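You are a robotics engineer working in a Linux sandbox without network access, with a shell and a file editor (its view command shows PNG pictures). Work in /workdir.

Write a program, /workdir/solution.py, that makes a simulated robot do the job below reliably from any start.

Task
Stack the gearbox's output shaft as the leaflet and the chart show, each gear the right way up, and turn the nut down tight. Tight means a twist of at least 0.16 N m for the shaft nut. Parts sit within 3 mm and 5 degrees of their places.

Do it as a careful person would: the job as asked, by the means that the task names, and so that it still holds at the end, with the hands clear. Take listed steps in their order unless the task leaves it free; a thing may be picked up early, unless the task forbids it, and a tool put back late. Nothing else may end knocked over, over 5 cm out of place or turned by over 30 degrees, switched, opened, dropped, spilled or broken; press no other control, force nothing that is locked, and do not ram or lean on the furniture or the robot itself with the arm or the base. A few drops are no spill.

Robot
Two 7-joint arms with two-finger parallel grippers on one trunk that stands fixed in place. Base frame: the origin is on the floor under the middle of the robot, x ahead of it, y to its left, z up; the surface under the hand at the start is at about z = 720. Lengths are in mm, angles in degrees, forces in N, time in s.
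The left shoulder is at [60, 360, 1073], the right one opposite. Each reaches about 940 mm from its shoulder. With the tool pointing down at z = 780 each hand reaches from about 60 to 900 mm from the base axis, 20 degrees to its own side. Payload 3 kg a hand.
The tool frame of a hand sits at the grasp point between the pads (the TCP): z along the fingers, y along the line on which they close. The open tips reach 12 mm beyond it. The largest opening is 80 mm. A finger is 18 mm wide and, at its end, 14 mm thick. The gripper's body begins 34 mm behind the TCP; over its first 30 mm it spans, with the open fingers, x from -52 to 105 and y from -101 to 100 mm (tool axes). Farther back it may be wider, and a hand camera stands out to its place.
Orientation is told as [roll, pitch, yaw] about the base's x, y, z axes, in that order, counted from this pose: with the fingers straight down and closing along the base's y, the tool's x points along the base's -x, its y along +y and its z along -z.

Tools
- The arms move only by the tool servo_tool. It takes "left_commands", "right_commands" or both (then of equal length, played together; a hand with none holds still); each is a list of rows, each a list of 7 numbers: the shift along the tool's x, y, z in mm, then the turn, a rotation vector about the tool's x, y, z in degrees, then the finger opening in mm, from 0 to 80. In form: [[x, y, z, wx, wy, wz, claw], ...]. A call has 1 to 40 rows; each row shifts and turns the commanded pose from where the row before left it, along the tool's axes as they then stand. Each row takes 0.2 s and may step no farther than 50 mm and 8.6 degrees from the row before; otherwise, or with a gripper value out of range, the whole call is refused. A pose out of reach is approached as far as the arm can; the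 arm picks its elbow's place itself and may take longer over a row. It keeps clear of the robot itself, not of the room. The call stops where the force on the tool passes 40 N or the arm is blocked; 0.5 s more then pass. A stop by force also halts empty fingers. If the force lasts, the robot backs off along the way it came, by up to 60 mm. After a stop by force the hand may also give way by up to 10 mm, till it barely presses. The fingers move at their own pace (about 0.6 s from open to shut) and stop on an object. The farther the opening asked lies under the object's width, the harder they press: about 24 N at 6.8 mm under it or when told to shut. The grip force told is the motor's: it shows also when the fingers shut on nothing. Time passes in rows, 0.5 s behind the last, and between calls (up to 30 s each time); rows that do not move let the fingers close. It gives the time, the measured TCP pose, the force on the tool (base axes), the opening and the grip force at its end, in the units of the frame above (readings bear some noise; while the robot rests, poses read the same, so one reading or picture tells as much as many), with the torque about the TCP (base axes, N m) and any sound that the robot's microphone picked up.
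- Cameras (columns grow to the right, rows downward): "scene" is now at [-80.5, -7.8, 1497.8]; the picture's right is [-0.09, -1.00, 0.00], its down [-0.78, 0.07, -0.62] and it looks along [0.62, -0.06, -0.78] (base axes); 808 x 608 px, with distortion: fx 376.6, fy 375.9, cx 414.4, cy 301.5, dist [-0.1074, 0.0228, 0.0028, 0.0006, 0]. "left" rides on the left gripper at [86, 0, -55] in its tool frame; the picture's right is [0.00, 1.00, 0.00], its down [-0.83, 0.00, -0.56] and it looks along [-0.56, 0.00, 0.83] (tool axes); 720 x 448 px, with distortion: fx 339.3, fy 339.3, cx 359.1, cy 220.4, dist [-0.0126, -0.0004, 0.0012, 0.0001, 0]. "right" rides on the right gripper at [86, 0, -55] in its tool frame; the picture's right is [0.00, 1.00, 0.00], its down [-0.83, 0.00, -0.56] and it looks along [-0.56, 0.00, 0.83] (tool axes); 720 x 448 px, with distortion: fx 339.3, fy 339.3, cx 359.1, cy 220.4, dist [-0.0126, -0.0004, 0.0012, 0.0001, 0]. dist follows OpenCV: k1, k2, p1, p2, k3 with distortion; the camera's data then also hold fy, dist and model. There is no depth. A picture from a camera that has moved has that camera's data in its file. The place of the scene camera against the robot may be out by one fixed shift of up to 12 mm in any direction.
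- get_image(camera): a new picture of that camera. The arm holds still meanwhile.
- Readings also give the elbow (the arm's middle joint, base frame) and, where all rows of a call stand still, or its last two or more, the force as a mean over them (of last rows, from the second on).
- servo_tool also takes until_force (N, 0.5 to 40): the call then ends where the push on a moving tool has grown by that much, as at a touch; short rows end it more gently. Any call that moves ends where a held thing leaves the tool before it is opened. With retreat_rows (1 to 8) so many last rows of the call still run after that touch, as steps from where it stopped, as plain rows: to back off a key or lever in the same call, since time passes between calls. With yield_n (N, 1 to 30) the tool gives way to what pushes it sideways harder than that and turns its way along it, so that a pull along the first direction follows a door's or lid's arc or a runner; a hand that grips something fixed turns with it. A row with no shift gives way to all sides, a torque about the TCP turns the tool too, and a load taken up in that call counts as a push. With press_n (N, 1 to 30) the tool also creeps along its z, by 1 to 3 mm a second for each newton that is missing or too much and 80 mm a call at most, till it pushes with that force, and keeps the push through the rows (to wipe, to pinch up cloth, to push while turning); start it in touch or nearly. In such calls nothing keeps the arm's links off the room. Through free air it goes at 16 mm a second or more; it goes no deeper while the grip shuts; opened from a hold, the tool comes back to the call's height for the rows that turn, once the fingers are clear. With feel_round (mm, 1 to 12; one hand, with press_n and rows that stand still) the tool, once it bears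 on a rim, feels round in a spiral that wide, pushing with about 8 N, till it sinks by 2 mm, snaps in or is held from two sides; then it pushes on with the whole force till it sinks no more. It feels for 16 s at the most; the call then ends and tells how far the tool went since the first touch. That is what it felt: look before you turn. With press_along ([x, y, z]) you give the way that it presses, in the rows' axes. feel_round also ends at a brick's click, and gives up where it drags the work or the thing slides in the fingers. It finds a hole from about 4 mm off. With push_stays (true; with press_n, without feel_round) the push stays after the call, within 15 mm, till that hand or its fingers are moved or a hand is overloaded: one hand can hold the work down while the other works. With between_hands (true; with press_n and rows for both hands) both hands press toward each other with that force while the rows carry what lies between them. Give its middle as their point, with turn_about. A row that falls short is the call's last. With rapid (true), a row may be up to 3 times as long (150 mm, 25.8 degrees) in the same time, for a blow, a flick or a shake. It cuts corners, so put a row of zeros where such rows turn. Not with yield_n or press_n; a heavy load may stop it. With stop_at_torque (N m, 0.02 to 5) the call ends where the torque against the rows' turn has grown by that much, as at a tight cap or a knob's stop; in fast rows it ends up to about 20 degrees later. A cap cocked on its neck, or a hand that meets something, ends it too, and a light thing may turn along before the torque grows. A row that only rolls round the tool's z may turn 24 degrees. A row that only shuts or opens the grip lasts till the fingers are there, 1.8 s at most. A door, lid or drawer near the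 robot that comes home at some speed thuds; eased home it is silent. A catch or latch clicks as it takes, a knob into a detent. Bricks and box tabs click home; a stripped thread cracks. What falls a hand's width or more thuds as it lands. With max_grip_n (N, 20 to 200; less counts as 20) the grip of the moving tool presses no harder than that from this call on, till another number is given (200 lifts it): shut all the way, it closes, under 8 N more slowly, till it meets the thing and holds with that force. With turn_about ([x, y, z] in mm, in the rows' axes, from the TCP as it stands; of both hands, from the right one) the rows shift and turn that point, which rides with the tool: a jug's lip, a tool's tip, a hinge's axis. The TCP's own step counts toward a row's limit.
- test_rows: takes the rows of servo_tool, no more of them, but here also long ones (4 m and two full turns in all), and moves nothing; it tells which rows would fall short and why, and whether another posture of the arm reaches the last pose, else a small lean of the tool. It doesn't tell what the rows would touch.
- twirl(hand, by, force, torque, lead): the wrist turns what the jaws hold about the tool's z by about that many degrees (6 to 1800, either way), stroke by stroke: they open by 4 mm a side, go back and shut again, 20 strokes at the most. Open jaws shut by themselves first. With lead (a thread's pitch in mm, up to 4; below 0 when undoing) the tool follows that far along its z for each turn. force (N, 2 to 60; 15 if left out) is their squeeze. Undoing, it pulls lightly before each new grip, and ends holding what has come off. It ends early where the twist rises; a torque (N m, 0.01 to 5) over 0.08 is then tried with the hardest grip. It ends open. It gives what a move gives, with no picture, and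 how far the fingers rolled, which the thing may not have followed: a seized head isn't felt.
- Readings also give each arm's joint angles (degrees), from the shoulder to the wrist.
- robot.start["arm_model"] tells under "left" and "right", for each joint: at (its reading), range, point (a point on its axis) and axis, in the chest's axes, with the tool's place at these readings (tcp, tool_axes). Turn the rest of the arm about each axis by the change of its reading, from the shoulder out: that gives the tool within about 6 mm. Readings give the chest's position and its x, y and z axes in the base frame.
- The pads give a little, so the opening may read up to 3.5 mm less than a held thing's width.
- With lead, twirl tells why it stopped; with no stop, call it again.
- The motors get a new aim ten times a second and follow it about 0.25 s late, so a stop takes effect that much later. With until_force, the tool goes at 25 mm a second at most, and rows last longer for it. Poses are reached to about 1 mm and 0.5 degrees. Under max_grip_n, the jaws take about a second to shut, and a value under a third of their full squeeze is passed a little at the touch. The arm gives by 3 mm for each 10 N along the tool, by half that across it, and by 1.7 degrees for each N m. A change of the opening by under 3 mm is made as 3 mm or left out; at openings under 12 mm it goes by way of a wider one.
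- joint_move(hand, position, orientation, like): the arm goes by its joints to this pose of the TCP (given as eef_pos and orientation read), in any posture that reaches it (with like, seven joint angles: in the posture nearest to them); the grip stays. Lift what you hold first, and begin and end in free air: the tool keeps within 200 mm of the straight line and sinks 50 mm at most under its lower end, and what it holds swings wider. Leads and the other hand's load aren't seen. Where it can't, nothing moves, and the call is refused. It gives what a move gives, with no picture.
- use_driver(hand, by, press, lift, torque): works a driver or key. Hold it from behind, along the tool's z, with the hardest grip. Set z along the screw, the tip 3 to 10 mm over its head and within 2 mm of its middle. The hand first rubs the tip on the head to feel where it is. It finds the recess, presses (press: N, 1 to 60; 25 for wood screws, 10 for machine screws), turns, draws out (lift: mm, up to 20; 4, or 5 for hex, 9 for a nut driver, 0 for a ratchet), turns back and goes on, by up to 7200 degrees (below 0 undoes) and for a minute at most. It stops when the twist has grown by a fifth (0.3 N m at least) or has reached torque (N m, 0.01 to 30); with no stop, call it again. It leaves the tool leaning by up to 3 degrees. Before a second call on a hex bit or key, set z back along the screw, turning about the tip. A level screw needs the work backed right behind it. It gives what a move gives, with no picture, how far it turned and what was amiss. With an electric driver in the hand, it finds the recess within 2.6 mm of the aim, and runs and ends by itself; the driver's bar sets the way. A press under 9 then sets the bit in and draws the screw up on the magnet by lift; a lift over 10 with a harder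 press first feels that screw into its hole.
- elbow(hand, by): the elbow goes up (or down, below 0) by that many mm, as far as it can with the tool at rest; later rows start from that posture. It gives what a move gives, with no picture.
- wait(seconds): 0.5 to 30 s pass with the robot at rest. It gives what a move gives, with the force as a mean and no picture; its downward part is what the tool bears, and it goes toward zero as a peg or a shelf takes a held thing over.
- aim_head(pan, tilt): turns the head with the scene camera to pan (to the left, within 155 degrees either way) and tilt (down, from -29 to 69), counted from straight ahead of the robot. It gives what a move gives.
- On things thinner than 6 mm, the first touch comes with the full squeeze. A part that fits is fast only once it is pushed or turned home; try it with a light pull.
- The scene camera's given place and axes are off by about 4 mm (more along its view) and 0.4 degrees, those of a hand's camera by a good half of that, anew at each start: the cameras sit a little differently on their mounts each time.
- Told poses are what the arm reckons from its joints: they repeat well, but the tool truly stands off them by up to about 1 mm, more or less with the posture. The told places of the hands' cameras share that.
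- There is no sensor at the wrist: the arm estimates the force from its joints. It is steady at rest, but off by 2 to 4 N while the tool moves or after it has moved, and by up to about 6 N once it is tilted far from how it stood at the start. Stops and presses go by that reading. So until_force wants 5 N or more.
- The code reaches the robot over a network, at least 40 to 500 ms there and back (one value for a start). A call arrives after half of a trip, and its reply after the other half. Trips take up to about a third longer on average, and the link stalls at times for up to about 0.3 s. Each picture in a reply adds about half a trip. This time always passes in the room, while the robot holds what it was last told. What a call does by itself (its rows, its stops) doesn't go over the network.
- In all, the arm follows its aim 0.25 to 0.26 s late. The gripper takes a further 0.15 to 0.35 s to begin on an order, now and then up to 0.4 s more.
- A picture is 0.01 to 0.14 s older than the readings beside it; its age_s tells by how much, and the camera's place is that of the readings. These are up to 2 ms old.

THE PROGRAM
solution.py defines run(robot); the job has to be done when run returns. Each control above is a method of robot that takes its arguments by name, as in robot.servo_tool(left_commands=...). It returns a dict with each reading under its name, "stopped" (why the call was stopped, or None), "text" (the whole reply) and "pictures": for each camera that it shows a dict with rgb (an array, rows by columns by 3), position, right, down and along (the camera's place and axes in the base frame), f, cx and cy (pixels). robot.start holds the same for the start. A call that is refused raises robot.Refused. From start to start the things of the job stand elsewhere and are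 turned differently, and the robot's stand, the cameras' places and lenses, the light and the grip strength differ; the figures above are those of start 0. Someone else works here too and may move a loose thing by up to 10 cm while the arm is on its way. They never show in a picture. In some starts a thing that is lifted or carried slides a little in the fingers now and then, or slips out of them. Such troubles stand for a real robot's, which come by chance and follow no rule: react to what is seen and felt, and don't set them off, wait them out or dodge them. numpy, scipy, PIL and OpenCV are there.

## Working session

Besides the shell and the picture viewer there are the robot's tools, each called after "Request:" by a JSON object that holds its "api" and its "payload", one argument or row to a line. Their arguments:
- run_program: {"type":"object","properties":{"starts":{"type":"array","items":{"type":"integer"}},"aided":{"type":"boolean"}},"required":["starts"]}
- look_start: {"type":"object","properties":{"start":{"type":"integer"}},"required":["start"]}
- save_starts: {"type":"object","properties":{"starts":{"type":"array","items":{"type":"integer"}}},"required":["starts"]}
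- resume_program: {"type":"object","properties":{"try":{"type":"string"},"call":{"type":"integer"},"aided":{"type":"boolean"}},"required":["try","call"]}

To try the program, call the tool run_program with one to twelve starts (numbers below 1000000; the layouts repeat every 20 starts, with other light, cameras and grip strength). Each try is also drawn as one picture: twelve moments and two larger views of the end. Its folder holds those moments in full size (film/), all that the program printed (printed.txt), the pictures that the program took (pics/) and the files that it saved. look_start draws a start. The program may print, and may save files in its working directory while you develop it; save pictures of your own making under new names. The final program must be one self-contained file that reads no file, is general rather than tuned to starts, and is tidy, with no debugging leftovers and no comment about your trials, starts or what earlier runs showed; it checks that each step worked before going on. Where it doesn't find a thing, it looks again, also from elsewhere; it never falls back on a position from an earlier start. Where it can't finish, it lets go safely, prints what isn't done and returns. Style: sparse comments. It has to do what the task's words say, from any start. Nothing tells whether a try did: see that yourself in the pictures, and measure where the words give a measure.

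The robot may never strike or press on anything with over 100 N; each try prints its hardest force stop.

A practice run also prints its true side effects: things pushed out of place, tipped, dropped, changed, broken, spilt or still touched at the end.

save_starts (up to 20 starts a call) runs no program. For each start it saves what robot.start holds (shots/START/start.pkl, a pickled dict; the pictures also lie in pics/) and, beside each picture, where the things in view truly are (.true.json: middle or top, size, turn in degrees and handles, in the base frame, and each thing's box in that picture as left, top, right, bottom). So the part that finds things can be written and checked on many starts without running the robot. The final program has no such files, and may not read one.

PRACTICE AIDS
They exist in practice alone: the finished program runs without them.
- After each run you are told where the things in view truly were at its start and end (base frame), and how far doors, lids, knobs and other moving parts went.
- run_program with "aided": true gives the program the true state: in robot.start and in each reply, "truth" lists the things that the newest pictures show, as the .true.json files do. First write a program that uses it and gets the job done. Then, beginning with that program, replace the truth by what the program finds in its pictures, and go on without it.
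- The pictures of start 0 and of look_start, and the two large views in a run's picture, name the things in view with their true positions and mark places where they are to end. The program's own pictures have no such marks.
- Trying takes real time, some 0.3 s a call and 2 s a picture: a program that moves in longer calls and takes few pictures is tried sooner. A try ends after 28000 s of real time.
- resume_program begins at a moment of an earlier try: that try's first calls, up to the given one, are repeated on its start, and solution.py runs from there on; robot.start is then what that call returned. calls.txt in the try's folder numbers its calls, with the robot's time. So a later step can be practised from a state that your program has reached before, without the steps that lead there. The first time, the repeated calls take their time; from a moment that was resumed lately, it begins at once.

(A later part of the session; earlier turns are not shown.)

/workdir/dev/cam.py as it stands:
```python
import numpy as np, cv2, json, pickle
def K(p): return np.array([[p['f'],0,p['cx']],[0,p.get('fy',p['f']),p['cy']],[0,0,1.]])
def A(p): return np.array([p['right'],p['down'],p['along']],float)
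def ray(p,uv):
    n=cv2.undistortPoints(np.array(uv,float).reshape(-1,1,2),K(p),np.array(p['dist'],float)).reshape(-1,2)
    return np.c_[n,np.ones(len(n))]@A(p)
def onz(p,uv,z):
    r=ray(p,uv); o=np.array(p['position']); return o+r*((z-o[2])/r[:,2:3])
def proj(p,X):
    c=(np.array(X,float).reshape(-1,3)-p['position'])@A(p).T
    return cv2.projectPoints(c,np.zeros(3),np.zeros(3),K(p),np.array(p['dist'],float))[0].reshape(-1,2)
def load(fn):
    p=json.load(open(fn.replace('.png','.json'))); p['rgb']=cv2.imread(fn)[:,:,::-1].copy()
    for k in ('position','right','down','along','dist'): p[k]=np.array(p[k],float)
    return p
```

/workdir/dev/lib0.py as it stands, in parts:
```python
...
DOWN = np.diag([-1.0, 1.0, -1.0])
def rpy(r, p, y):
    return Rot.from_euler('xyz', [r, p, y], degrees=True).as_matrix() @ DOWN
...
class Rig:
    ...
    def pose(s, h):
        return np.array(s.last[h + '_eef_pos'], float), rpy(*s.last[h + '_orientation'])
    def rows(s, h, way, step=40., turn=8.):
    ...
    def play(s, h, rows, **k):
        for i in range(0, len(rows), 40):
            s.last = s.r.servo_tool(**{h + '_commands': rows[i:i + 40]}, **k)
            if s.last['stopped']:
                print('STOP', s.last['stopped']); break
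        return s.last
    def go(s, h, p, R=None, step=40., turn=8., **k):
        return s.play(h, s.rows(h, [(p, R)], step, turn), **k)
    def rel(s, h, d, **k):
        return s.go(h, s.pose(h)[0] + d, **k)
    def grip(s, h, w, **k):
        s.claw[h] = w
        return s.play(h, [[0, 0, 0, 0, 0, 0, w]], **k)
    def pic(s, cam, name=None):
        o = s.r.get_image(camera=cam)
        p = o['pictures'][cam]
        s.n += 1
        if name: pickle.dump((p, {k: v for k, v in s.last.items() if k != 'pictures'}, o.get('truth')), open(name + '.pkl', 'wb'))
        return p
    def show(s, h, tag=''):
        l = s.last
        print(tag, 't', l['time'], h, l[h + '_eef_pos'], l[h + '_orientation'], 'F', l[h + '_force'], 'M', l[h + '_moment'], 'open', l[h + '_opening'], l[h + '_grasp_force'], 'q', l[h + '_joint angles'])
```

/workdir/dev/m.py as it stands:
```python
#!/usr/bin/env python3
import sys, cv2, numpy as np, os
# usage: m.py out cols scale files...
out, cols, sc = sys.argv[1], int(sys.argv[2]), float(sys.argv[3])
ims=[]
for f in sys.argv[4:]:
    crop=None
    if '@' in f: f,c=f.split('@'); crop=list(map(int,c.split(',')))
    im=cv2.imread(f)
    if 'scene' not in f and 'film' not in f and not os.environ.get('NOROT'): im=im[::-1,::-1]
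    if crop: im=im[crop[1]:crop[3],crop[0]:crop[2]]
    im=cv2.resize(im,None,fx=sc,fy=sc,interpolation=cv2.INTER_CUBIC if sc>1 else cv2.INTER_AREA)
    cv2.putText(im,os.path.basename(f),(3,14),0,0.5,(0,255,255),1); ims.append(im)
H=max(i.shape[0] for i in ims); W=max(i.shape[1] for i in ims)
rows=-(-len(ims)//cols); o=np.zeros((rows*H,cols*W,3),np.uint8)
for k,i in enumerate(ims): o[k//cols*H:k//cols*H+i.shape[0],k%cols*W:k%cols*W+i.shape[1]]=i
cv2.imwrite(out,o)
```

```bash
cd /workdir; ls runs/003_start0 runs/003_start0/pics | grep -v json | tr '\n' ' '; grep -v '^\[' runs/003_start0/printed.txt | head -30 | cut -c1-170; python3 -c "
import pickle,cv2,glob
for f in glob.glob('runs/003_start0/*.pkl'):
    p,l,t=pickle.load(open(f,'rb')); cv2.imwrite(f.replace('.pkl','.png'),p['rgb'][:,:,::-1])
    if 'cal_right_1.' in f: print(t)
"; P=runs/003_start0; dev/m.py v/a.png 3 0.9 $P/cal_right_{0,1,2,6}.png $P/fing_right_{40,0}.png $P/hand_side.png $P/hand_front.png $P/hand_side2.png
```

```text
runs/003_start0: cal_left_0.pkl cal_left_1.pkl cal_left_10.pkl cal_left_11.pkl cal_left_2.pkl cal_left_3.pkl cal_left_4.pkl cal_left_5.pkl cal_left_6.pkl cal_left_7.pkl cal_left_8.pkl cal_left_9.pkl cal_right_0.pkl cal_right_1.pkl cal_right_10.pkl cal_right_11.pkl cal_right_2.pkl cal_right_3.pkl cal_right_4.pkl cal_right_5.pkl cal_right_6.pkl cal_right_7.pkl cal_right_8.pkl cal_right_9.pkl calls.txt film film.png fing_left_0.pkl fing_left_20.pkl fing_left_40.pkl fing_left_60.pkl fing_left_80.pkl fing_right_0.pkl fing_right_20.pkl fing_right_40.pkl fing_right_60.pkl fing_right_80.pkl hand_front.pkl hand_side.pkl hand_side2.pkl pics printed.txt solution.py  runs/003_start0/pics: 000_left.png 000_right.png 000_scene.png 006_right.png 010_right.png 013_right.png 017_right.png 020_right.png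 024_right.png 027_right.png 031_right.png 035_right.png 038_right.png 042_right.png 046_right.png 052_right.png 054_right.png 056_right.png 059_right.png 061_right.png 069_left.png 072_left.png 076_left.png 079_left.png 083_left.png 086_left.png 090_left.png 093_left.png 097_left.png 100_left.png 104_left.png 108_left.png 114_left.png 116_left.png 118_left.png 121_left.png 123_left.png 129_right.png 132_right.png 134_right.png cal0 t 6.3 right [544.6, 4.2, 1000.3] [0.1, 0.0, 0.0] F [-1.5, -1.7, 0.0] M [0.14, -0.31, 0.03] open 80.1 0.0 q [18.2, 14.8, 19.9, 111.0, -5.9, 55.2, 40.9]
   w t 7.5 right [544.9, 4.0, 1000.5] [0.1, 0.0, 0.0] F [-1.1, -1.7, 0.0] M [0.14, -0.3, 0.04] open 80.1 0.1 q [18.2, 14.8, 19.9, 111.0, -5.9, 55.2, 40.9]
cal1 t 9.0 right [544.0, 3.6, 955.2] [0.1, 0.0, 0.0] F [0.0, -1.0, 0.0] M [0.19, -0.02, 0.0] open 80.1 0.1 q [18.8, 18.2, 19.2, 113.4, -7.6, 49.5, 42.0]
   w t 10.2 right [544.3, 3.5, 955.1] [0.1, 0.0, 0.0] F [0.2, -1.1, 0.0] M [0.19, -0.02, -0.01] open 80.1 0.0 q [18.7, 18.2, 19.2, 113.4, -7.6, 49.5, 42.0]
cal2 t 11.6 right [483.7, 4.1, 958.6] [-0.3, -0.2, -0.1] F [-0.1, -1.5, -1.0] M [0.27, -0.2, 0.06] open 80.1 0.1 q [20.0, 10.5, 21.1, 123.6, -5.6, 46.7, 44.7]
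   w t 12.9 right [484.1, 4.2, 959.0] [-0.3, 0.0, -0.1] F [0.8, -0.6, -0.4] M [0.13, -0.15, 0.03] open 80.1 0.1 q [20.0, 10.7, 21.1, 123.4, -5.5, 46.9, 44.6]
cal3 t 14.3 right [524.4, 64.1, 980.7] [0.0, 0.1, 0.0] F [-0.1, -1.8, -1.5] M [0.06, -0.3, -0.15] open 80.1 0.1 q [23.3, 20.3, 20.9, 106.5, -8.7, 54.9, 48.0]
   w t 15.5 right [524.0, 64.0, 980.7] [0.1, 0.0, 0.0] F [0.5, -1.4, -0.5] M [0.17, -0.1, -0.2] open 80.1 0.1 q [23.2, 20.1, 21.0, 106.8, -8.6, 54.6, 48.0]
cal4 t 17.4 right [524.3, -55.9, 979.9] [0.3, 0.0, 0.0] F [-0.2, -1.5, -0.5] M [-0.14, -0.26, 0.04] open 80.1 0.0 q [14.9, 7.7, 18.6, 123.6, -3.0, 49.0, 35.3]
   w t 18.6 right [524.5, -55.6, 980.1] [0.1, 0.0, -0.1] F [-0.1, -0.5, -1.2] M [-0.21, -0.22, 0.06] open 80.1 0.1 q [14.9, 7.8, 18.6, 123.4, -3.2, 49.2, 35.5]
cal5 t 20.9 right [543.0, 3.8, 960.2] [-0.3, 0.1, 45.7] F [1.5, -0.5, -0.3] M [-0.01, 0.0, 0.02] open 80.1 0.1 q [15.1, 18.1, 23.2, 113.3, -9.5, 50.4, -2.3]
   w t 22.1 right [543.2, 3.5, 960.2] [-0.2, 0.0, 45.4] F [1.5, -0.1, -0.7] M [-0.06, 0.01, 0.02] open 80.1 0.1 q [15.1, 18.1, 23.2, 113.4, -9.5, 50.3, -2.1]
cal6 t 24.3 right [543.9, 4.4, 959.5] [0.1, 0.2, 90.3] F [0.8, -0.8, 0.7] M [0.19, -0.14, -0.18] open 80.1 0.0 q [9.6, 19.4, 29.1, 112.8, -12.1, 51.0, -45.3]
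   w t 25.5 right [543.9, 4.3, 959.6] [0.1, 0.1, 90.0] F [0.3, -1.0, 0.6] M [0.2, -0.19, -0.22] open 80.1 0.1 q [9.6, 19.4, 29.1, 112.8, -12.1, 50.9, -45.0]
cal7 t 27.0 right [544.6, -46.6, 980.2] [0.0, -0.1, 90.0] F [-0.5, -1.2, -0.5] M [0.16, -0.12, 0.1] open 80.1 0.0 q [4.7, 12.3, 29.1, 118.7, -7.6, 50.8, -51.9]
   w t 28.2 right [544.2, -46.4, 980.1] [-0.1, -0.1, 90.1] F [-0.8, -0.5, 0.0] M [0.11, -0.14, 0.03] open 80.1 0.2 q [4.8, 12.3, 29.1, 118.7, -7.6, 50.7, -51.8]
cal8 t 32.7 right [543.9, 4.6, 959.6] [0.0, -0.2, -45.2] F [-1.3, -1.8, -0.4] M [0.18, -0.28, -0.02] open 80.1 0.1 q [24.2, 17.4, 13.5, 113.1, -5.5, 50.0, 85.9]
   w t 33.9 right [543.9, 4.7, 959.4] [-0.1, -0.2, -45.2] F [-1.0, -1.5, 0.1] M [0.09, -0.26, 0.0] open 80.1 0.0 q [24.2, 17.5, 13.5, 113.1, -5.5, 50.1, 85.9]
cal9 t 36.3 right [544.6, 3.4, 960.3] [-0.1, 0.6, -90.3] F [-0.4, -1.4, -0.6] M [0.14, -0.19, 0.04] open 80.1 0.0 q [65.0, 19.2, -30.0, 113.2, 13.0, 50.5, 118.4]
   w t 37.5 right [544.4, 3.8, 960.1] [-0.1, 0.5, -90.1] F [0.1, -0.9, -0.3] M [0.12, -0.13, 0.05] open 80.1 0.0 q [65.0, 19.2, -29.9, 113.1, 12.8, 50.5, 118.4]
cal10 t 39.0 right [544.1, 53.8, 979.7] [-0.1, -0.1, -90.1] F [-0.2, -2.3, 0.0] M [0.0, -0.29, 0.04] open 80.1 0.1 q [75.5, 25.7, -39.3, 104.0, 19.1, 57.3, 118.6]
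   w t 40.2 right [544.0, 53.9, 979.7] [-0.1, 0.0, -90.1] F [0.1, -1.9, -0.3] M [-0.08, -0.17, -0.02] open 80.1 0.0 q [75.5, 25.5, -39.3, 104.2, 19.0, 57.1, 118.5]
cal11 t 43.6 right [543.7, 3.8, 954.6] [-0.1, -0.2, 0.4] F [-0.2, -1.0, -0.8] M [0.13, 0.02, -0.05] open 80.1 0.0 q [60.3, 18.9, -24.7, 113.4, 10.0, 49.7, 29.9]
   w t 44.9 right [543.6, 4.1, 954.7] [-0.2, -0.2, 0.2] F [-0.6, -2.1, -1.4] M [0.24, -0.08, -0.02] open 80.1 0.1 q [60.4, 18.9, -24.7, 113.4, 9.9, 49.7, 30.2]
grip t 51.5 right [380.2, -200.9, 770.9] [0.0, -0.1, 0.1] F [-0.3, -0.8, -0.8] M [0.25, -0.46, -0.02] open 59.8 0.1 q [49.7, 16.8, -13.9, 158.7, 38.9, 6.3, -2.5]
grip t 53.1 right [380.3, -200.8, 770.9] [0.0, -0.1, 0.1] F [-0.3, -0.7, -0.9] M [0.24, -0.47, -0.04] open 39.9 0.0 q [49.7, 16.8, -13.9, 158.7, 38.9, 6.3, -2.5]
grip t 54.6 right [380.2, -200.8, 770.9] [0.0, -0.1, 0.1] F [-0.2, -0.8, -1.0] M [0.25, -0.47, -0.03] open 19.9 0.2 q [49.7, 16.8, -13.9, 158.7, 38.9, 6.3, -2.5]
grip t 56.0 right [380.3, -200.8, 770.9] [0.0, -0.1, 0.1] F [-0.2, -0.9, -0.9] M [0.25, -0.46, -0.03] open 0.0 19.1 q [49.7, 16.8, -13.9, 158.7, 38.9, 6.3, -2.5]
grip t 57.9 right [380.3, -200.8, 770.9] [0.0, -0.1, 0.1] F [-0.2, -1.0, -0.8] M [0.27, -0.47, -0.04] open 80.1 0.0 q [49.7, 16.8, -13.9, 158.7, 38.9, 6.3, -2.5]
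cal0 t 67.3 left [543.3, 4.7, 1000.4] [0.0, 0.0, 0.0] F [-1.4, -0.9, 0.9] M [0.12, -0.13, -0.02] open 80.1 0.1 q [22.6, 13.4, 14.5, 112.4, -4.0, 54.7, 39.1]
[{'name': 'large ball bearing', 'centre': [391.0, 72.0, 728.0], 'size': [62.0, 62.0, 16.0], 'yaw': -147.0, 'tilt': 0, 'foot_top_z': [720.0, 736.0]}, {'name': 'thrust washer', 'centre': [691.0, -267.0, 735.0], 'size': [52.0, 52.0, 4.0], 'yaw': -72.0, 'tilt': 0, 'foot_top_z': [733.0, 737.0]}, {'name': 'needle bearing', 'centre': [446.0, -93.0, 734.0], 'size': [36.0, 36.0, 29.0], 'yaw': 102.0, 'tilt': 0, 'foot_top_z': [720.0, 749.0]}, {'name': 'first gear', 'centre': [536.0, -305.0, 734.0], 'size': [83.0, 83.0, 29.0], 'yaw': -171.0, 'tilt': 0, 'foot_top_z': [720.0, 749.0]}, {'name': 'brass synchro ring', 'centre': [697.0, 224.0, 737.0], 'size': [59.0, 59.0, 7.0], 'yaw': -80.0, 'tilt': 0, 'foot_top_z': [733.0, 740.0]}, {'name': 'synchro hub', 'centre': [605.0, 115.0, 728.0], 'size': [56.0, 56.0, 16.0], 'yaw': 155.0, 'tilt': 0, 'foot_top_z': [720.0, 736.0]}, {'name': 'shift sleeve', 'centre': [542.0, -439.0, 730.0], 'size': [70.0, 70.0, 20.0], 'yaw': 165.0, 'tilt': 0, 'foot_top_z': [720.0, 740.0]}, {'name': 'brass synchro ring', 'centre': [681.0, 317.0, 737.0], 'size': [59.0, 59.0, 7.0], 'yaw': -80.0, 'tilt': 0, 'foot_top_z': [733.0, 740.0]}, {'name': 'needle bearing', 'centre': [572.0, -88.0, 734.0], 'size': [36.0, 36.0, 29.0], 'yaw': -71.0, 'tilt': 0, 'foot_top_z': [720.0, 749.0]}, {'name': 'second gear', 'centre': [507.0, 319.0, 734.0], 'size': [75.0, 75.0, 29.0], 'yaw': -106.0, 'tilt': 0, 'foot_top_z': [720.0, 749.0]}, {'name': 'thrust washer', 'centre': [666.0, 406.0, 735.0], 'size': [52.0, 52.0, 4.0], 'yaw': -80.0, 'tilt': 0, 'foot_top_z': [733.0, 737.0]}, {'name': 'third gear', 'centre': [496.0, 150.0, 731.0], 'size':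 [67.0, 67.0, 21.0], 'yaw': -14.0, 'tilt': 0, 'foot_top_z': [720.0, 741.0]}, {'name': 'spacer ring', 'centre': [702.0, -361.0, 726.0], 'size': [36.0, 36.0, 12.0], 'yaw': 92.0, 'tilt': 0, 'foot_top_z': [720.0, 732.0]}, {'name': 'fourth gear', 'centre': [645.0, -78.0, 730.0], 'size': [57.0, 57.0, 20.0], 'yaw': -106.0, 'tilt': 0, 'foot_top_z': [720.0, 740.0]}, {'name': 'small ball bearing', 'centre': [373.0, -357.0, 727.0], 'size': [50.0, 50.0, 14.0], 'yaw': 100.0, 'tilt': 0, 'foot_top_z': [720.0, 734.0]}, {'name': 'nut washer', 'centre': [664.0, -186.0, 734.0], 'size': [36.0, 36.0, 3.0], 'yaw': -72.0, 'tilt': 0, 'foot_top_z': [733.0, 736.0]}]
```

View /workdir/v/a.png

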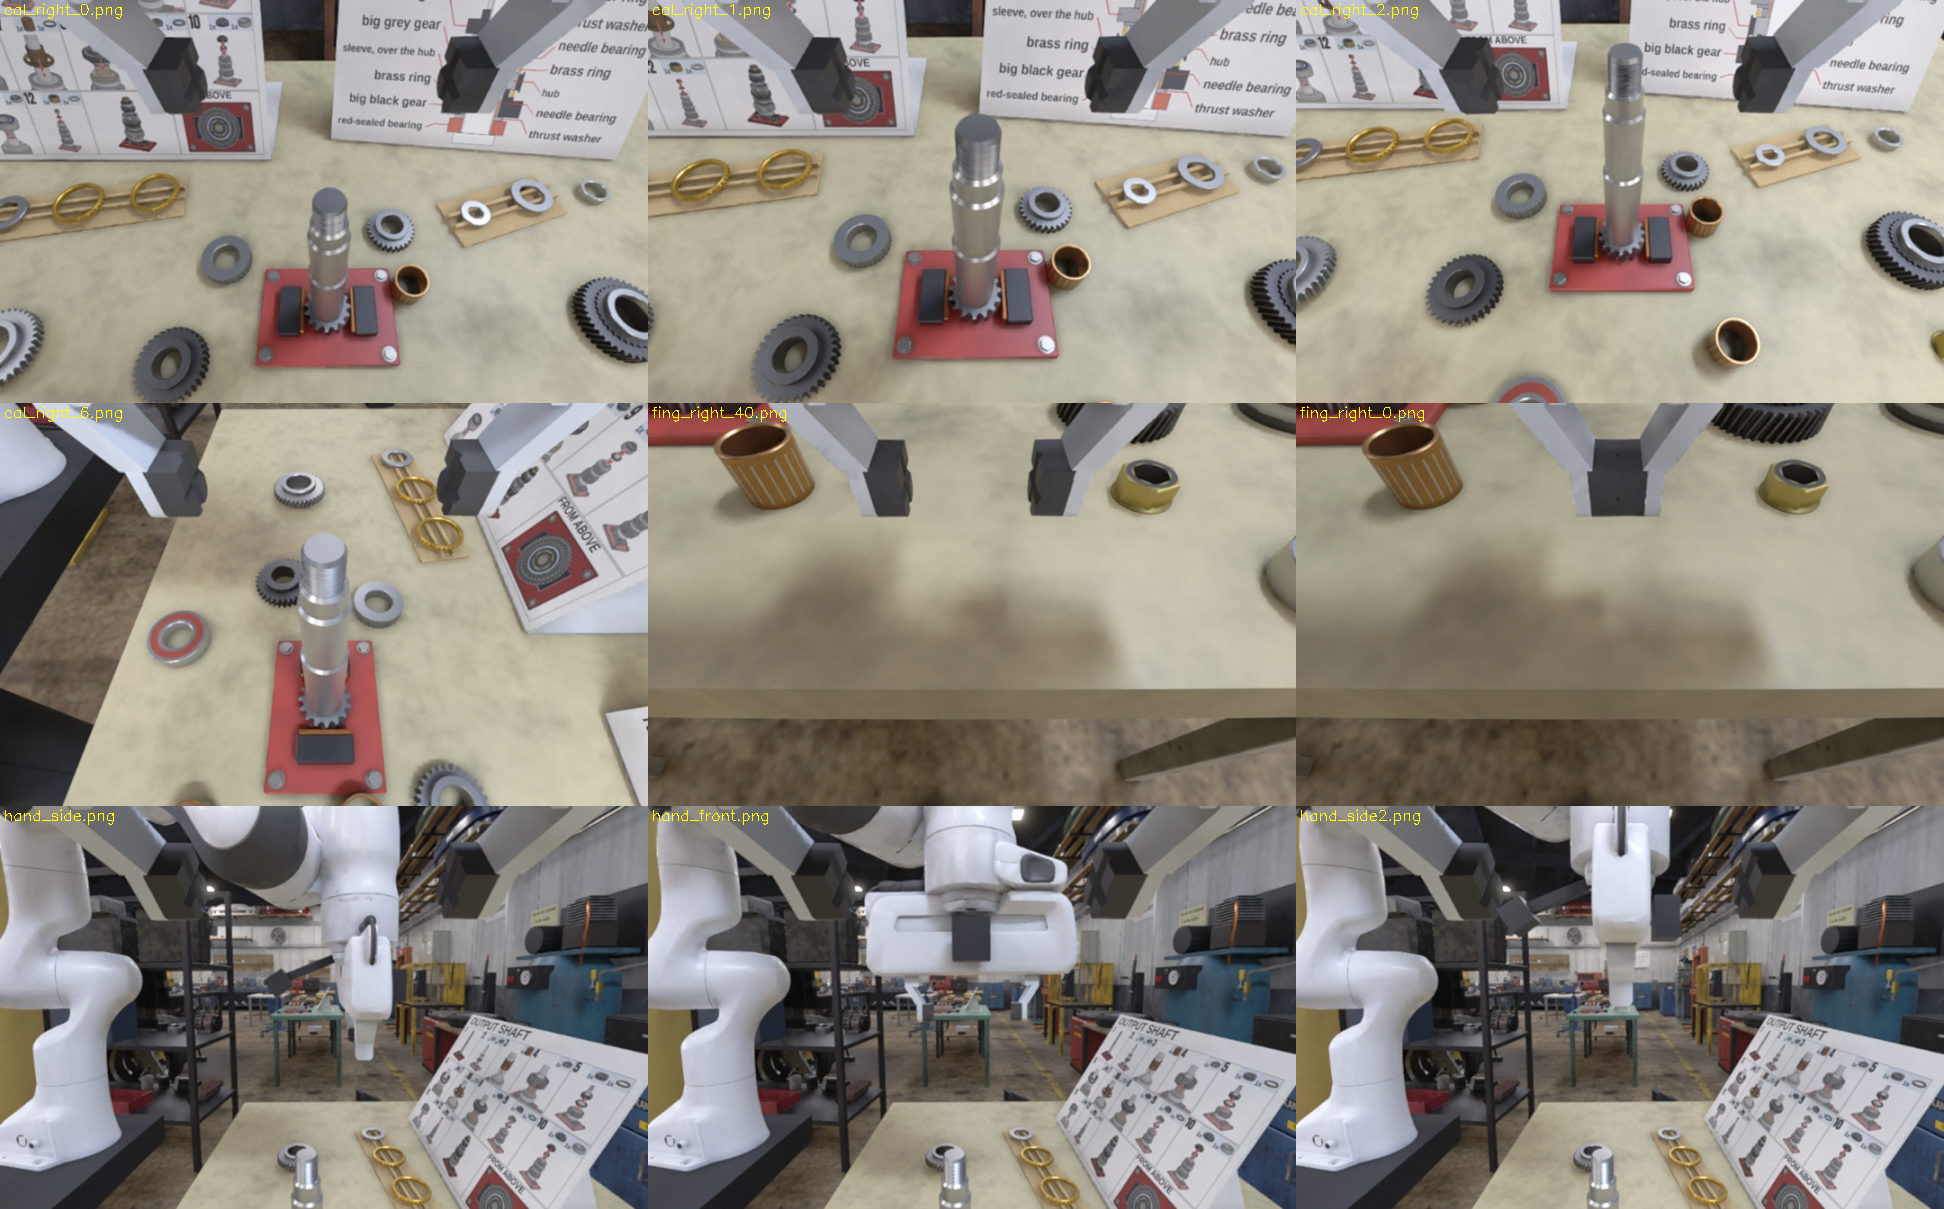

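```bash
cd /workdir/dev; cat > ba.py <<'EOF'
from cam import *
import sys
from scipy.optimize import least_squares
from scipy.spatial.transform import Rotation as Rot
def corr(p,x):
    q=dict(p); M=A(p); q['position']=p['position']+x[:3]@M
    M2=Rot.from_rotvec(np.radians(x[3:6])).as_matrix().T@M
    q['right'],q['down'],q['along']=M2
    return q
def run(P):
    sift=cv2.SIFT_create(contrastThreshold=0.02)
    F=[]
    for p in P:
        m=np.full((448,720),255,np.uint8); m[310:,:240]=0; m[310:,480:]=0
        k,d=sift.detectAndCompute(cv2.cvtColor(p['rgb'],cv2.COLOR_RGB2GRAY),m)
        F.append((np.array([a.pt for a in k])-0.25,d))
    M=[]
    for i in range(len(P)):
        for j in range(i):
            if np.linalg.norm(P[i]['position']-P[j]['position'])<10: continue
            mm=[a for a,b in cv2.BFMatcher().knnMatch(F[i][1],F[j][1],k=2) if a.distance<0.65*b.distance]
            if len(mm)>5: M.append((i,j,F[i][0][[a.queryIdx for a in mm]],F[j][0][[a.trainIdx for a in mm]]))
    def res(x,split=False):
        Q=[corr(p,x) for p in P]; out=[]
        for i,j,a,b in M:
            r1=ray(Q[i],a); r2=ray(Q[j],b); r1/=np.linalg.norm(r1,axis=1)[:,None]; r2/=np.linalg.norm(r2,axis=1)[:,None]
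            t=Q[i]['position']-Q[j]['position']; n=np.cross(t,r1); n2=np.cross(t,r2)
            out.append(339*(n*r2).sum(1)/np.sqrt((n*n).sum(1)+(n2*n2).sum(1)))
        if split: return out
        return np.r_[np.concatenate(out),(x[:3]@A(P[0]))[2]*0.3]
    x=np.zeros(6)
    for fs in (2,0.7,0.3): x=least_squares(res,x,loss='cauchy',f_scale=fs).x
    return x,M,res(x,True)
if __name__=='__main__':
  for h in ('right','left'):
    P=[pickle.load(open(f'{sys.argv[1]}/cal_{h}_{i}.pkl','rb'))[0] for i in range(12)]
    x,M,r=run(P); print(h,x.round(2),(x[:3]@A(P[0])).round(2))
    print(' '.join(f'{m[0]}-{m[1]}:{len(e)},{np.median(e):.2f},{np.median(abs(e)):.2f}' for m,e in zip(M,r) if len(e)>60))
    ims=[]
    for p in P:
        q=corr(p,x); xs=np.arange(-16,16,0.1); X,Y=np.meshgrid(xs,xs)
        uv=proj(q,np.c_[544+X.ravel(),6+Y.ravel(),np.full(X.size,932)]).reshape(*X.shape,2).astype(np.float32)
        im=cv2.remap(p['rgb'][:,:,::-1].copy(),uv[...,0],uv[...,1],cv2.INTER_CUBIC)
        for a in range(0,360,15): cv2.circle(im,(int(160+80*np.cos(np.radians(a))),int(160+80*np.sin(np.radians(a)))),1,(0,0,255))
        ims.append(im)
    globals()[h]=np.vstack([np.hstack(ims[:6]),np.hstack(ims[6:])])
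  cv2.imwrite('../v/a.png',np.vstack([right,left]))
EOF
python3 ba.py ../runs/003_start0
```

```text
right [-0.71 -1.13 -1.08 -0.3  -0.14  0.17] [-1.54 -0.71  0.25]
1-0:274,-0.12,0.24 2-0:172,-0.07,0.21 2-1:202,0.09,0.24 3-0:146,-0.10,0.27 3-1:175,0.11,0.24 3-2:143,-0.00,0.28 4-0:177,-0.06,0.20 4-1:166,-0.19,0.25 4-2:156,-0.03,0.21 4-3:95,-0.09,0.22 5-0:111,0.14,0.23 5-1:121,-0.12,0.23 5-2:98,0.04,0.37 5-3:77,0.02,0.16 5-4:85,-0.11,0.28 6-5:66,-0.16,0.30 7-5:76,-0.20,0.84 7-6:128,-0.21,0.30 8-0:77,-0.19,0.27 8-1:85,-0.09,0.27 8-2:84,-0.25,0.34 8-3:81,-0.11,0.38 8-4:86,-0.29,0.33 9-8:97,0.37,0.55 10-8:73,0.51,0.65 10-9:226,0.05,0.13 11-0:274,-0.22,0.28 11-2:196,0.29,0.37 11-3:154,-0.32,0.36 11-4:168,0.25,0.33 11-5:116,0.30,0.38 11-8:81,-0.60,0.72
left [-2.7   1.36  1.4   0.07 -0.11  0.02] [ 1.91 -2.7  -0.38]
1-0:203,-0.01,0.24 2-0:138,0.00,0.25 2-1:156,0.14,0.34 3-0:157,-0.08,0.28 3-1:131,-0.15,0.23 3-2:116,-0.14,0.33 4-0:132,0.22,0.29 4-1:123,0.14,0.31 4-2:106,0.07,0.51 4-3:72,-0.01,0.21 5-0:102,0.09,0.17 5-1:105,0.04,0.31 5-2:82,-0.04,0.22 5-3:92,-0.05,0.25 5-4:99,-0.07,0.23 6-5:62,0.07,0.29 7-5:80,0.04,0.54 7-6:104,0.01,0.22 8-0:64,-0.02,0.22 8-3:63,-0.01,0.20 10-9:187,-0.08,0.14 11-0:193,0.07,0.22 11-2:151,-0.03,0.27 11-3:127,-0.11,0.22 11-4:91,0.12,0.24 11-5:81,-0.04,0.20
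```

View /workdir/v/a.png

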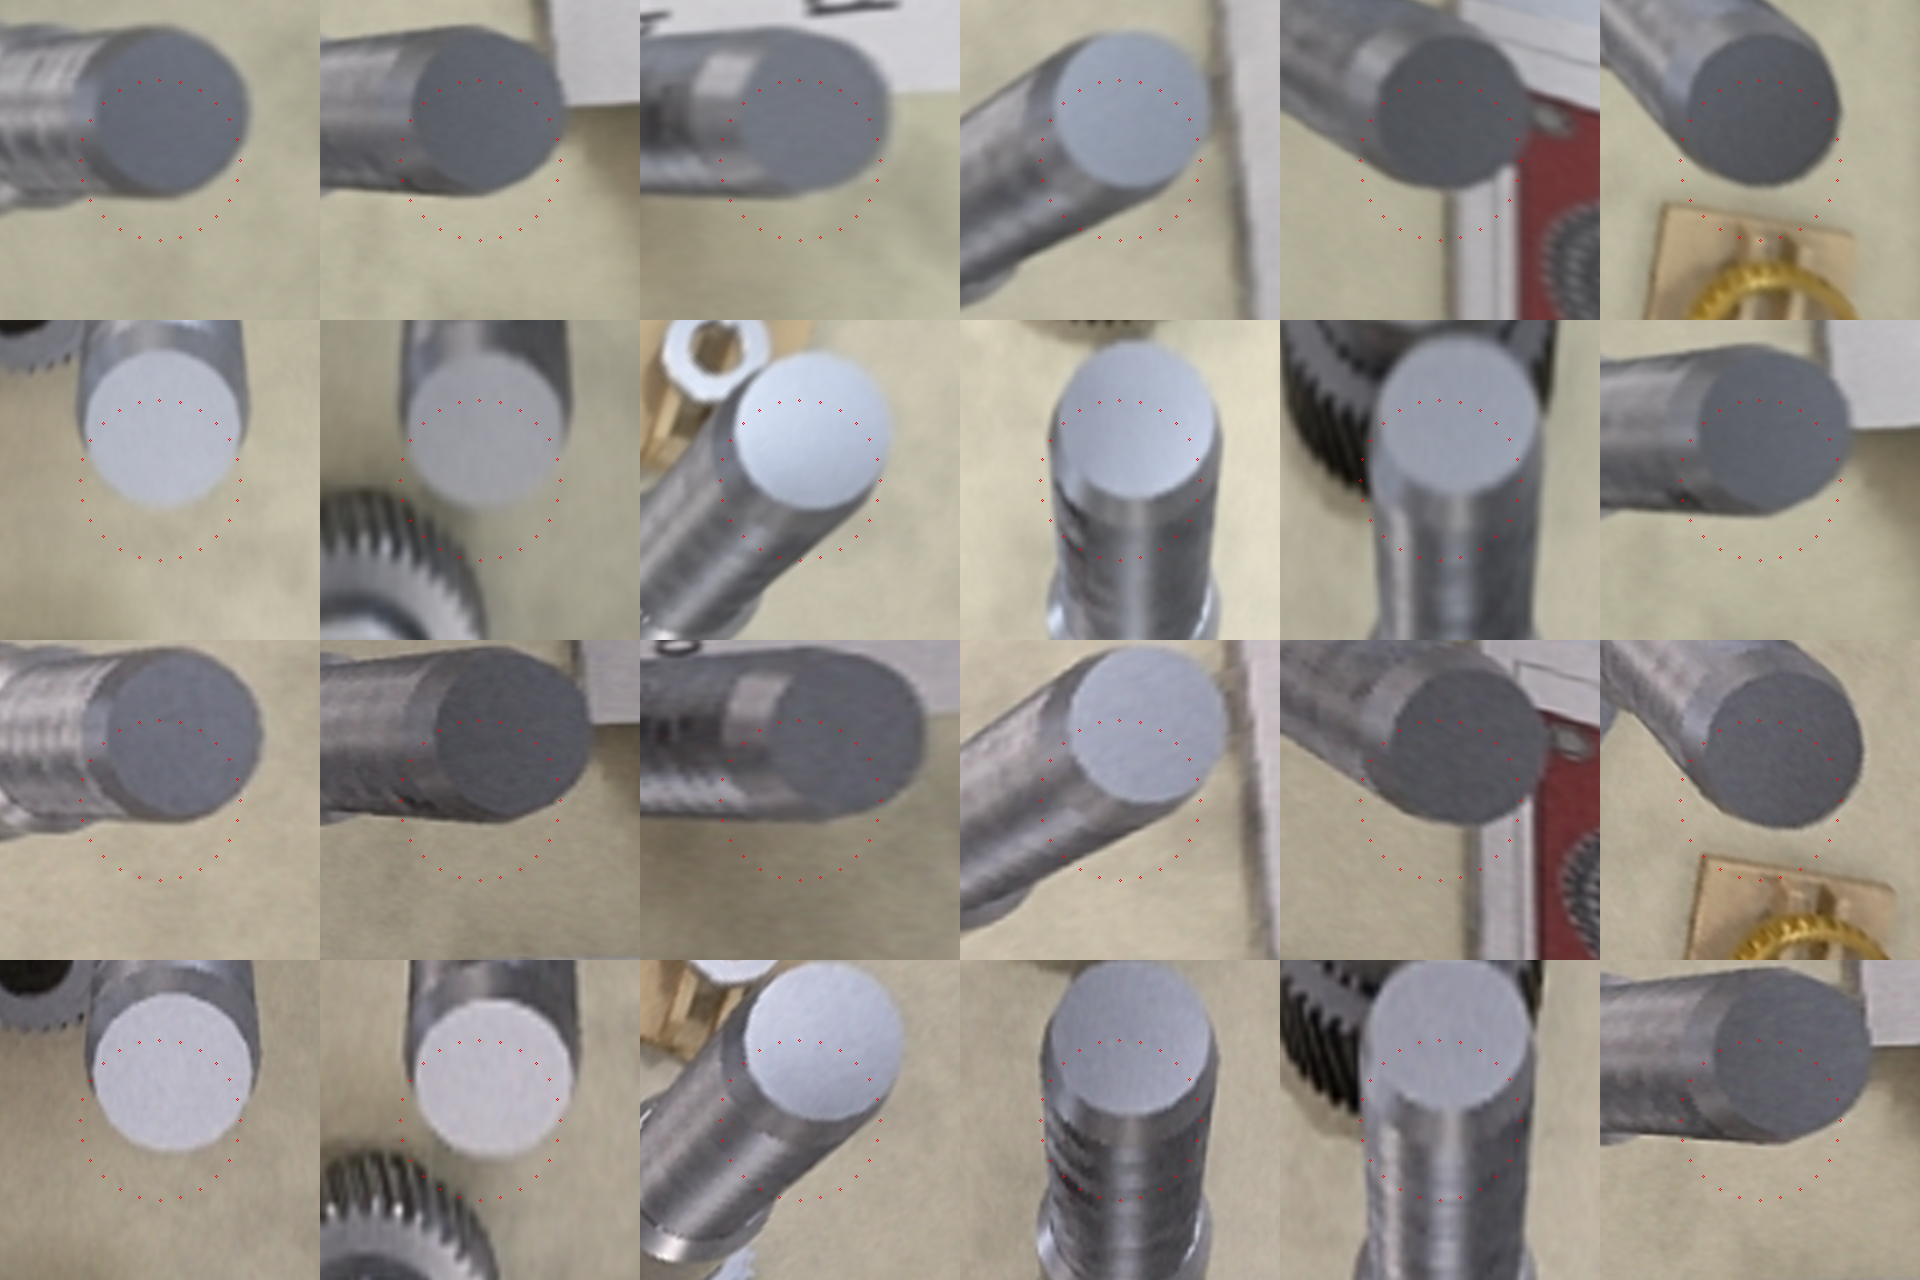

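```bash
cd /workdir/dev; python3 -c "
from ba import *
from lib0 import rpy
x=np.array([-0.71,-1.13,-1.08,-0.3,-0.14,0.17])
ims=[]
for nm,ax in (('hand_side',0),('hand_front',1)):
    p,l,t=pickle.load(open(f'../runs/003_start0/{nm}.pkl','rb')); q=corr(p,x)
    o=np.array(l['left_eef_pos']); R=rpy(*l['left_orientation']); print((q['position']-o)@R)
    us=np.arange(-130,130,0.3); zs=np.arange(-260,30,0.3); U,Z=np.meshgrid(us,zs)
    uv=proj(q,o+U.reshape(-1,1)*R[:,ax]+Z.reshape(-1,1)*R[:,2]).reshape(*U.shape,2).astype(np.float32)
    im=cv2.remap(p['rgb'][:,:,::-1].copy(),uv[...,0],uv[...,1],cv2.INTER_CUBIC)
    im=(255*(im/255)**0.7).astype(np.uint8)
    for z in range(-260,30,20):
        r=int((z+260)/.3); cv2.putText(im,str(z),(0,r+4),0,0.45,(0,255,255))
        for u in range(-120,121,20): cv2.circle(im,(int((u+130)/.3),r),2 if u==0 else 1,(0,0,255),-1)
    ims.append(im)
cv2.imwrite('../v/a.png',np.hstack(ims))
"
```

```text
[  42.36269375 -358.63898122  -68.51150737]
[-3.08843278e+02  1.86951675e-01 -2.92233194e+01]
```

View /workdir/v/a.png

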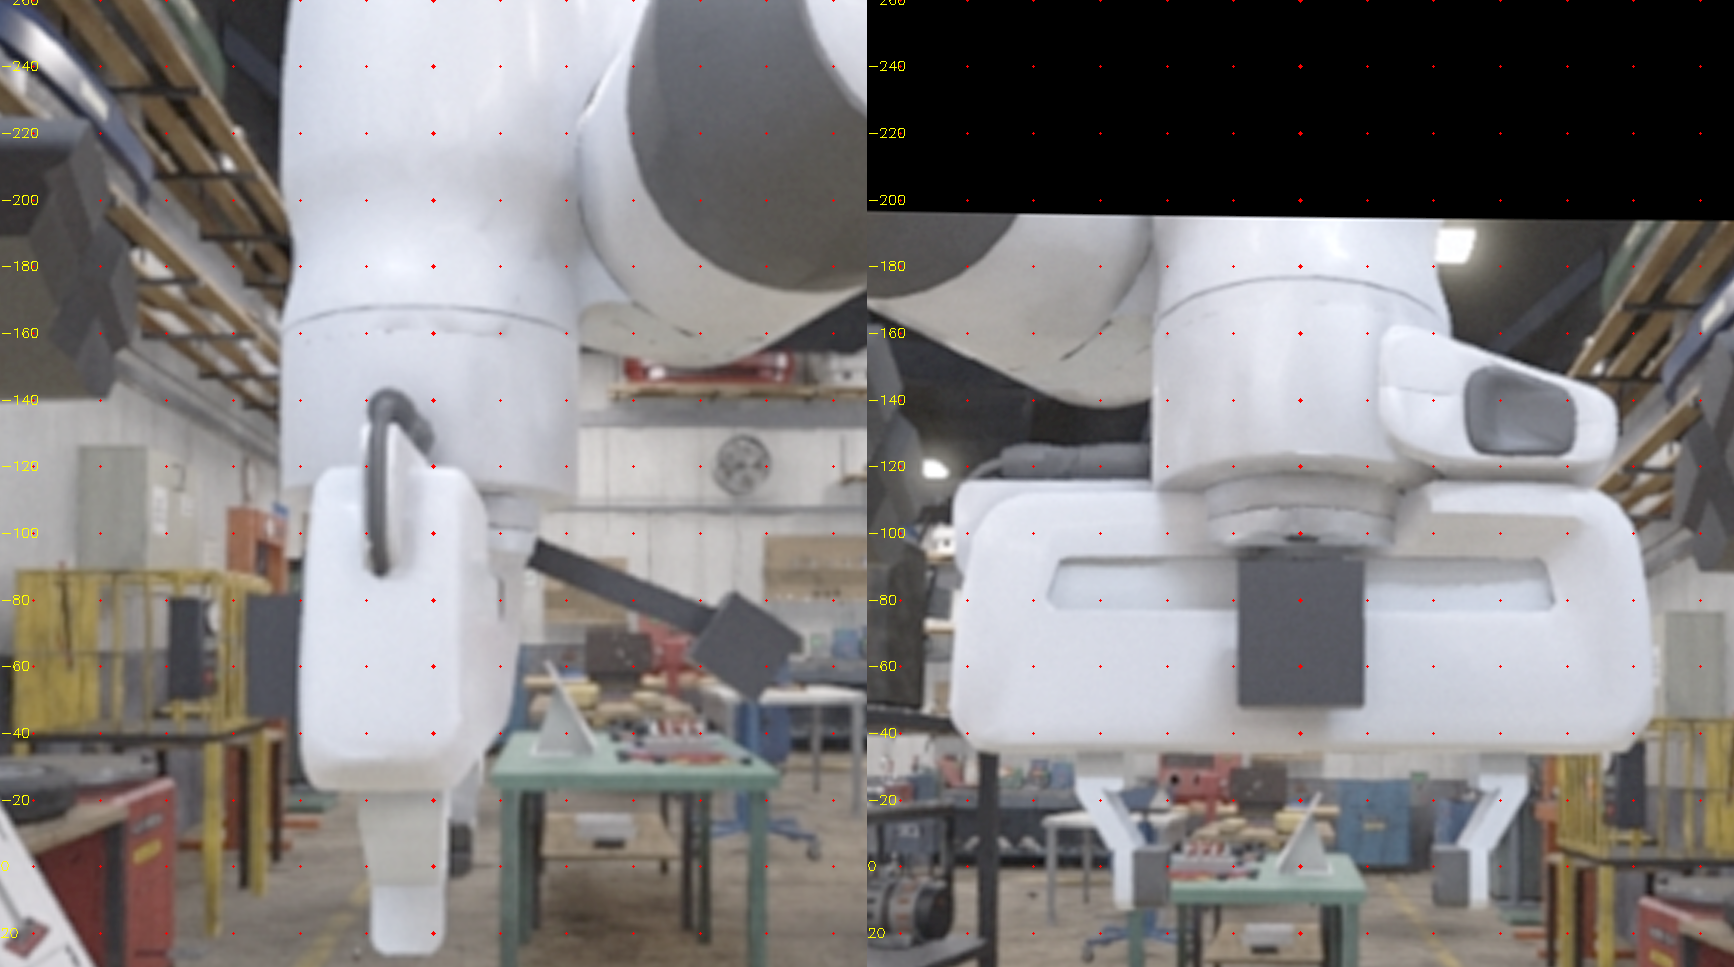

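```bash
cd /workdir; cat > dev/e3.py <<'EOF'
def settle(g, h, p, R, n=4, tol=0.2):
    for i in range(n):
        q, Q = g.pose(h); e = np.array(p) - q; a = np.degrees(np.linalg.norm(Rot.from_matrix(Q.T @ R).as_rotvec()))
        print('   settle', e.round(2), round(a, 2))
        if np.linalg.norm(e[:2]) < tol and a < 0.25 and abs(e[2]) < 0.6: return
        g.go(h, p, R)
def run(robot):
    g = Rig(robot)
    S = {'right': np.array([544.4, 1.0]), 'left': np.array([545.6, 0.0])}
    like = {'right': [18.2, 14.8, 19.9, 111.0, -5.9, 55.2, 40.9], 'left': [22.6, 13.4, 14.5, 112.4, -4.0, 54.7, 39.1]}
    park = {'left': [480, 400, 1050], 'right': [480, -400, 1050]}
    g.go('left', park['left'], DOWN)
    jobs = [('bearing', 'left', (391, 72), 62, [(90, 735), (0, 735)]),
            ('washer', 'right', (691, -267), 52, [(18, 746), (108, 739)]),
            ('needle', 'right', (446, -93), 36, [(-20, 748), (60, 748)]),
            ('gear1', 'right', (536, -305), 50, [(90, 754), (0, 754)]),
            ('ring', 'left', (697, 224), 59, [(10, 746), (-80, 740)]),
            ('hub', 'left', (605, 115), 56, [(-160, 735), (-80, 735)]),
            ('sleeve', 'right', (542, -439), 70, [(90, 734), (0, 734)])]
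    prev = None
    for nm, h, xy, D, gr in jobs:
        if prev and prev != h: g.go(prev, park[prev], DOWN)
        prev = h
        R = rpy(0, 0, gr[0][0]); g.claw[h] = min(80, D + 14)
        g.go(h, [*xy, 1000], R)
        g.go(h, [*xy, 800], R); g.pic(h, nm + '_pre')
        for k, (yaw, z) in enumerate(gr):
            R = rpy(0, 0, yaw)
            g.go(h, [*xy, 775], R); g.go(h, [*xy, z + 1], R, until_force=10); settle(g, h, [*xy, z], R, 2, 0.3); g.show(h, nm)
            g.grip(h, 0); g.show(h, nm + ' shut')
            if k == 0:
                xy = g.pose(h)[0][:2]
                g.grip(h, min(80, D + 14)); g.go(h, [*xy, 775], R)
        g.pic(h, nm + '_shut')
        g.go(h, [*xy, 1030], R)
        g.last = robot.joint_move(hand=h, position=[*S[h], 1020], orientation=[0, 0, 0], like=like[h]); g.show(h, 'jm')
        g.go(h, [*S[h], 990], DOWN); g.pic(h, nm + '_hover')
        g.go(h, [*S[h], 903], DOWN, until_force=8); settle(g, h, [*S[h], 903], DOWN); g.show(h, 'down'); g.pic(h, nm + '_down')
        o = g.grip(h, 80); print([l for l in o['text'].split('\n') if not l.startswith(('left', 'right', 'chest', 'head', 'time'))])
        g.go(h, [*S[h], 960], DOWN); g.pic(h, nm + '_after')
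        g.play(h, g.rows(h, [([S[h][0] - 90, S[h][1], 960], DOWN), ([S[h][0] - 90, S[h][1], 870], DOWN)])); g.pic(h, nm + '_side')
        print([(t['name'], t['centre'], t['tilt']) for t in g.last['truth'] if np.hypot(t['centre'][0] - 545, t['centre'][1]) < 60])
        g.rel(h, [0, 0, 140])
EOF
cat dev/lib0.py dev/e3.py > solution.py
```

```text
(no output)
```

Request:
{"api": "run_program", "payload": {
  "starts": [0],
  "aided": true
}}

```text
start 0: the program ran to its end; ended at 325 s after 226 calls; force stops 0; side effects: none; picture: runs/004_start0/film.png
truly, at the start (base frame, mm): large ball bearing middle [391.0, 72.0, 728.0], turned -147.0 degrees; thrust washer middle [691.0, -267.0, 735.0], turned -72.0 degrees; needle bearing middle [446.0, -93.0, 734.0], turned 102.0 degrees; first gear middle [536.0, -305.0, 734.0], turned -171.0 degrees; brass synchro ring middle [697.0, 224.0, 737.0], turned -80.0 degrees; synchro hub middle [605.0, 115.0, 728.0], turned 155.0 degrees; shift sleeve middle [542.0, -439.0, 730.0], turned 165.0 degrees; brass synchro ring middle [681.0, 317.0, 737.0], turned -80.0 degrees; needle bearing middle [572.0, -88.0, 734.0], turned -71.0 degrees; second gear middle [507.0, 319.0, 734.0], turned -106.0 degrees; thrust washer middle [666.0, 406.0, 735.0], turned -80.0 degrees; third gear middle [496.0, 150.0, 731.0], turned -14.0 degrees; spacer ring middle [702.0, -361.0, 726.0], turned 92.0 degrees; fourth gear middle [645.0, -78.0, 730.0], turned -106.0 degrees; small ball bearing middle [373.0, -357.0, 727.0], turned 100.0 degrees; nut washer middle [664.0, -186.0, 734.0], turned -72.0 degrees
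truly, at the end (base frame, mm): large ball bearing middle [545.0, 0.0, 836.0], turned -147.0 degrees; first gear middle [546.0, 1.0, 862.0], turned -171.0 degrees; synchro hub middle [544.0, 0.0, 885.0], turned -125.0 degrees; shift sleeve middle [544.0, 0.0, 884.0], turned 166.0 degrees; brass synchro ring middle [681.0, 317.0, 737.0], turned -80.0 degrees; needle bearing middle [572.0, -88.0, 734.0], turned -71.0 degrees; second gear middle [507.0, 319.0, 734.0], turned -106.0 degrees; thrust washer middle [666.0, 406.0, 735.0], turned -80.0 degrees; third gear middle [496.0, 150.0, 731.0], turned -14.0 degrees; spacer ring middle [702.0, -361.0, 726.0], turned 92.0 degrees; fourth gear middle [645.0, -78.0, 730.0], turned -106.0 degrees; small ball bearing middle [373.0, -357.0, 727.0], turned 100.0 degrees; nut washer middle [664.0, -186.0, 734.0], turned -72.0 degrees; shaft nut middle [441.0, -295.0, 726.0], turned -37.0 degrees; ribbed board middle [681.0, 315.0, 726.0], turned -80.0 degrees; ribbed board middle [678.0, -229.0, 726.0], turned -72.0 degrees
.15] open 70.3 0.1 q [26.6, 41.7, -2.1, 113.1, 4.1, 25.3, -58.5]
hub shut t 253.8 left [604.8, 114.4, 734.7] [-0.1, -0.3, -79.8] F [-0.7, -0.4, 0.4] M [0.05, -0.13, -0.15] open 55.6 23.9 q [26.6, 41.7, -2.2, 113.2, 4.1, 25.1, -58.5]
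jm t 259.6 left [545.2, 0.0, 1020.1] [-0.2, 0.1, -0.3] F [-0.3, -0.2, -1.1] M [-0.06, -0.01, -0.2] open 55.6 24.1 q [24.8, 12.6, 12.4, 110.3, -2.9, 57.4, 38.2]
   settle [-0.1 -0.5 -0.8] 0.55
   settle [-0.2  0.5  0.5] 0.46
   settle [0.  0.7 0. ] 0.25
   settle [ 0.8 -0.3 -0.3] 0.41
down t 268.9 left [545.8, 0.2, 903.0] [-0.4, -0.2, 0.2] F [-1.7, -1.7, -1.4] M [0.12, -0.16, -0.17] open 55.6 24.2 q [25.6, 22.2, 11.3, 115.4, -6.0, 42.5, 40.6]
[]
[('large ball bearing', [545.0, 0.0, 836.0], 2), ('thrust washer', [545.0, 0.0, 846.0], 2), ('needle bearing', [546.0, 0.0, 863.0], 2), ('first gear', [546.0, 1.0, 862.0], 2), ('brass synchro ring', [546.0, 1.0, 873.0], 2), ('synchro hub', [546.0, 1.0, 885.0], 2)]
   settle [-0.5 -0.2 -0.9] 0.33
   settle [ 0.3  0.4 -0.1] 0.22
sleeve t 289.4 right [541.5, -439.2, 733.8] [0.1, -0.2, 90.0] F [0.6, -0.7, 0.2] M [-0.13, -0.16, 0.06] open 80.1 0.0 q [2.3, 32.4, -8.3, 135.0, 20.0, 13.7, -114.3]
sleeve shut t 291.2 right [542.1, -439.3, 733.7] [0.1, -0.2, 90.0] F [-0.4, -1.0, 0.6] M [-0.13, -0.27, 0.15] open 70.0 24.1 q [2.3, 32.5, -8.4, 134.9, 19.9, 13.9, -114.2]
   settle [ 0.5  0.  -0.7] 0.37
   settle [-0.3 -0.4 -0.7] 0.25
sleeve t 301.1 right [542.2, -439.5, 733.0] [0.1, -0.1, 0.1] F [-1.0, -1.6, -0.5] M [0.14, -0.09, 0.01] open 80.1 0.0 q [19.7, 35.8, -22.3, 132.5, 44.3, 18.7, -41.6]
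sleeve shut t 302.9 right [542.2, -439.7, 733.1] [0.1, -0.1, 0.2] F [-0.6, -1.3, 0.3] M [0.17, -0.18, -0.06] open 70.0 24.4 q [19.6, 35.8, -22.3, 132.5, 44.3, 18.7, -41.7]
jm t 308.5 right [544.3, 1.8, 1019.6] [0.0, 0.1, 0.2] F [-0.8, -2.0, -0.8] M [0.24, -0.22, -0.03] open 70.0 24.4 q [20.7, 13.0, 17.1, 110.0, -4.5, 57.6, 39.6]
   settle [-0.4  0.   0.4] 0.22
   settle [-0.2  0.   0.3] 0.22
   settle [1. 0. 0.] 0.32
   settle [0.  0.2 0.1] 0.41
down t 317.7 right [545.5, 2.0, 903.6] [-0.1, -0.2, 0.1] F [-1.1, -1.0, -1.5] M [-0.09, -0.3, -0.13] open 70.0 24.0 q [22.2, 22.8, 15.2, 114.9, -8.8, 43.3, 42.5]
[]
[('large ball bearing', [545.0, 0.0, 836.0], 2), ('thrust washer', [545.0, 0.0, 846.0], 2), ('needle bearing', [546.0, 0.0, 862.0], 2), ('first gear', [546.0, 1.0, 862.0], 2), ('brass synchro ring', [546.0, 1.0, 872.0], 2), ('synchro hub', [544.0, 0.0, 885.0], 2), ('shift sleeve', [544.0, 0.0, 884.0], 2)]
```

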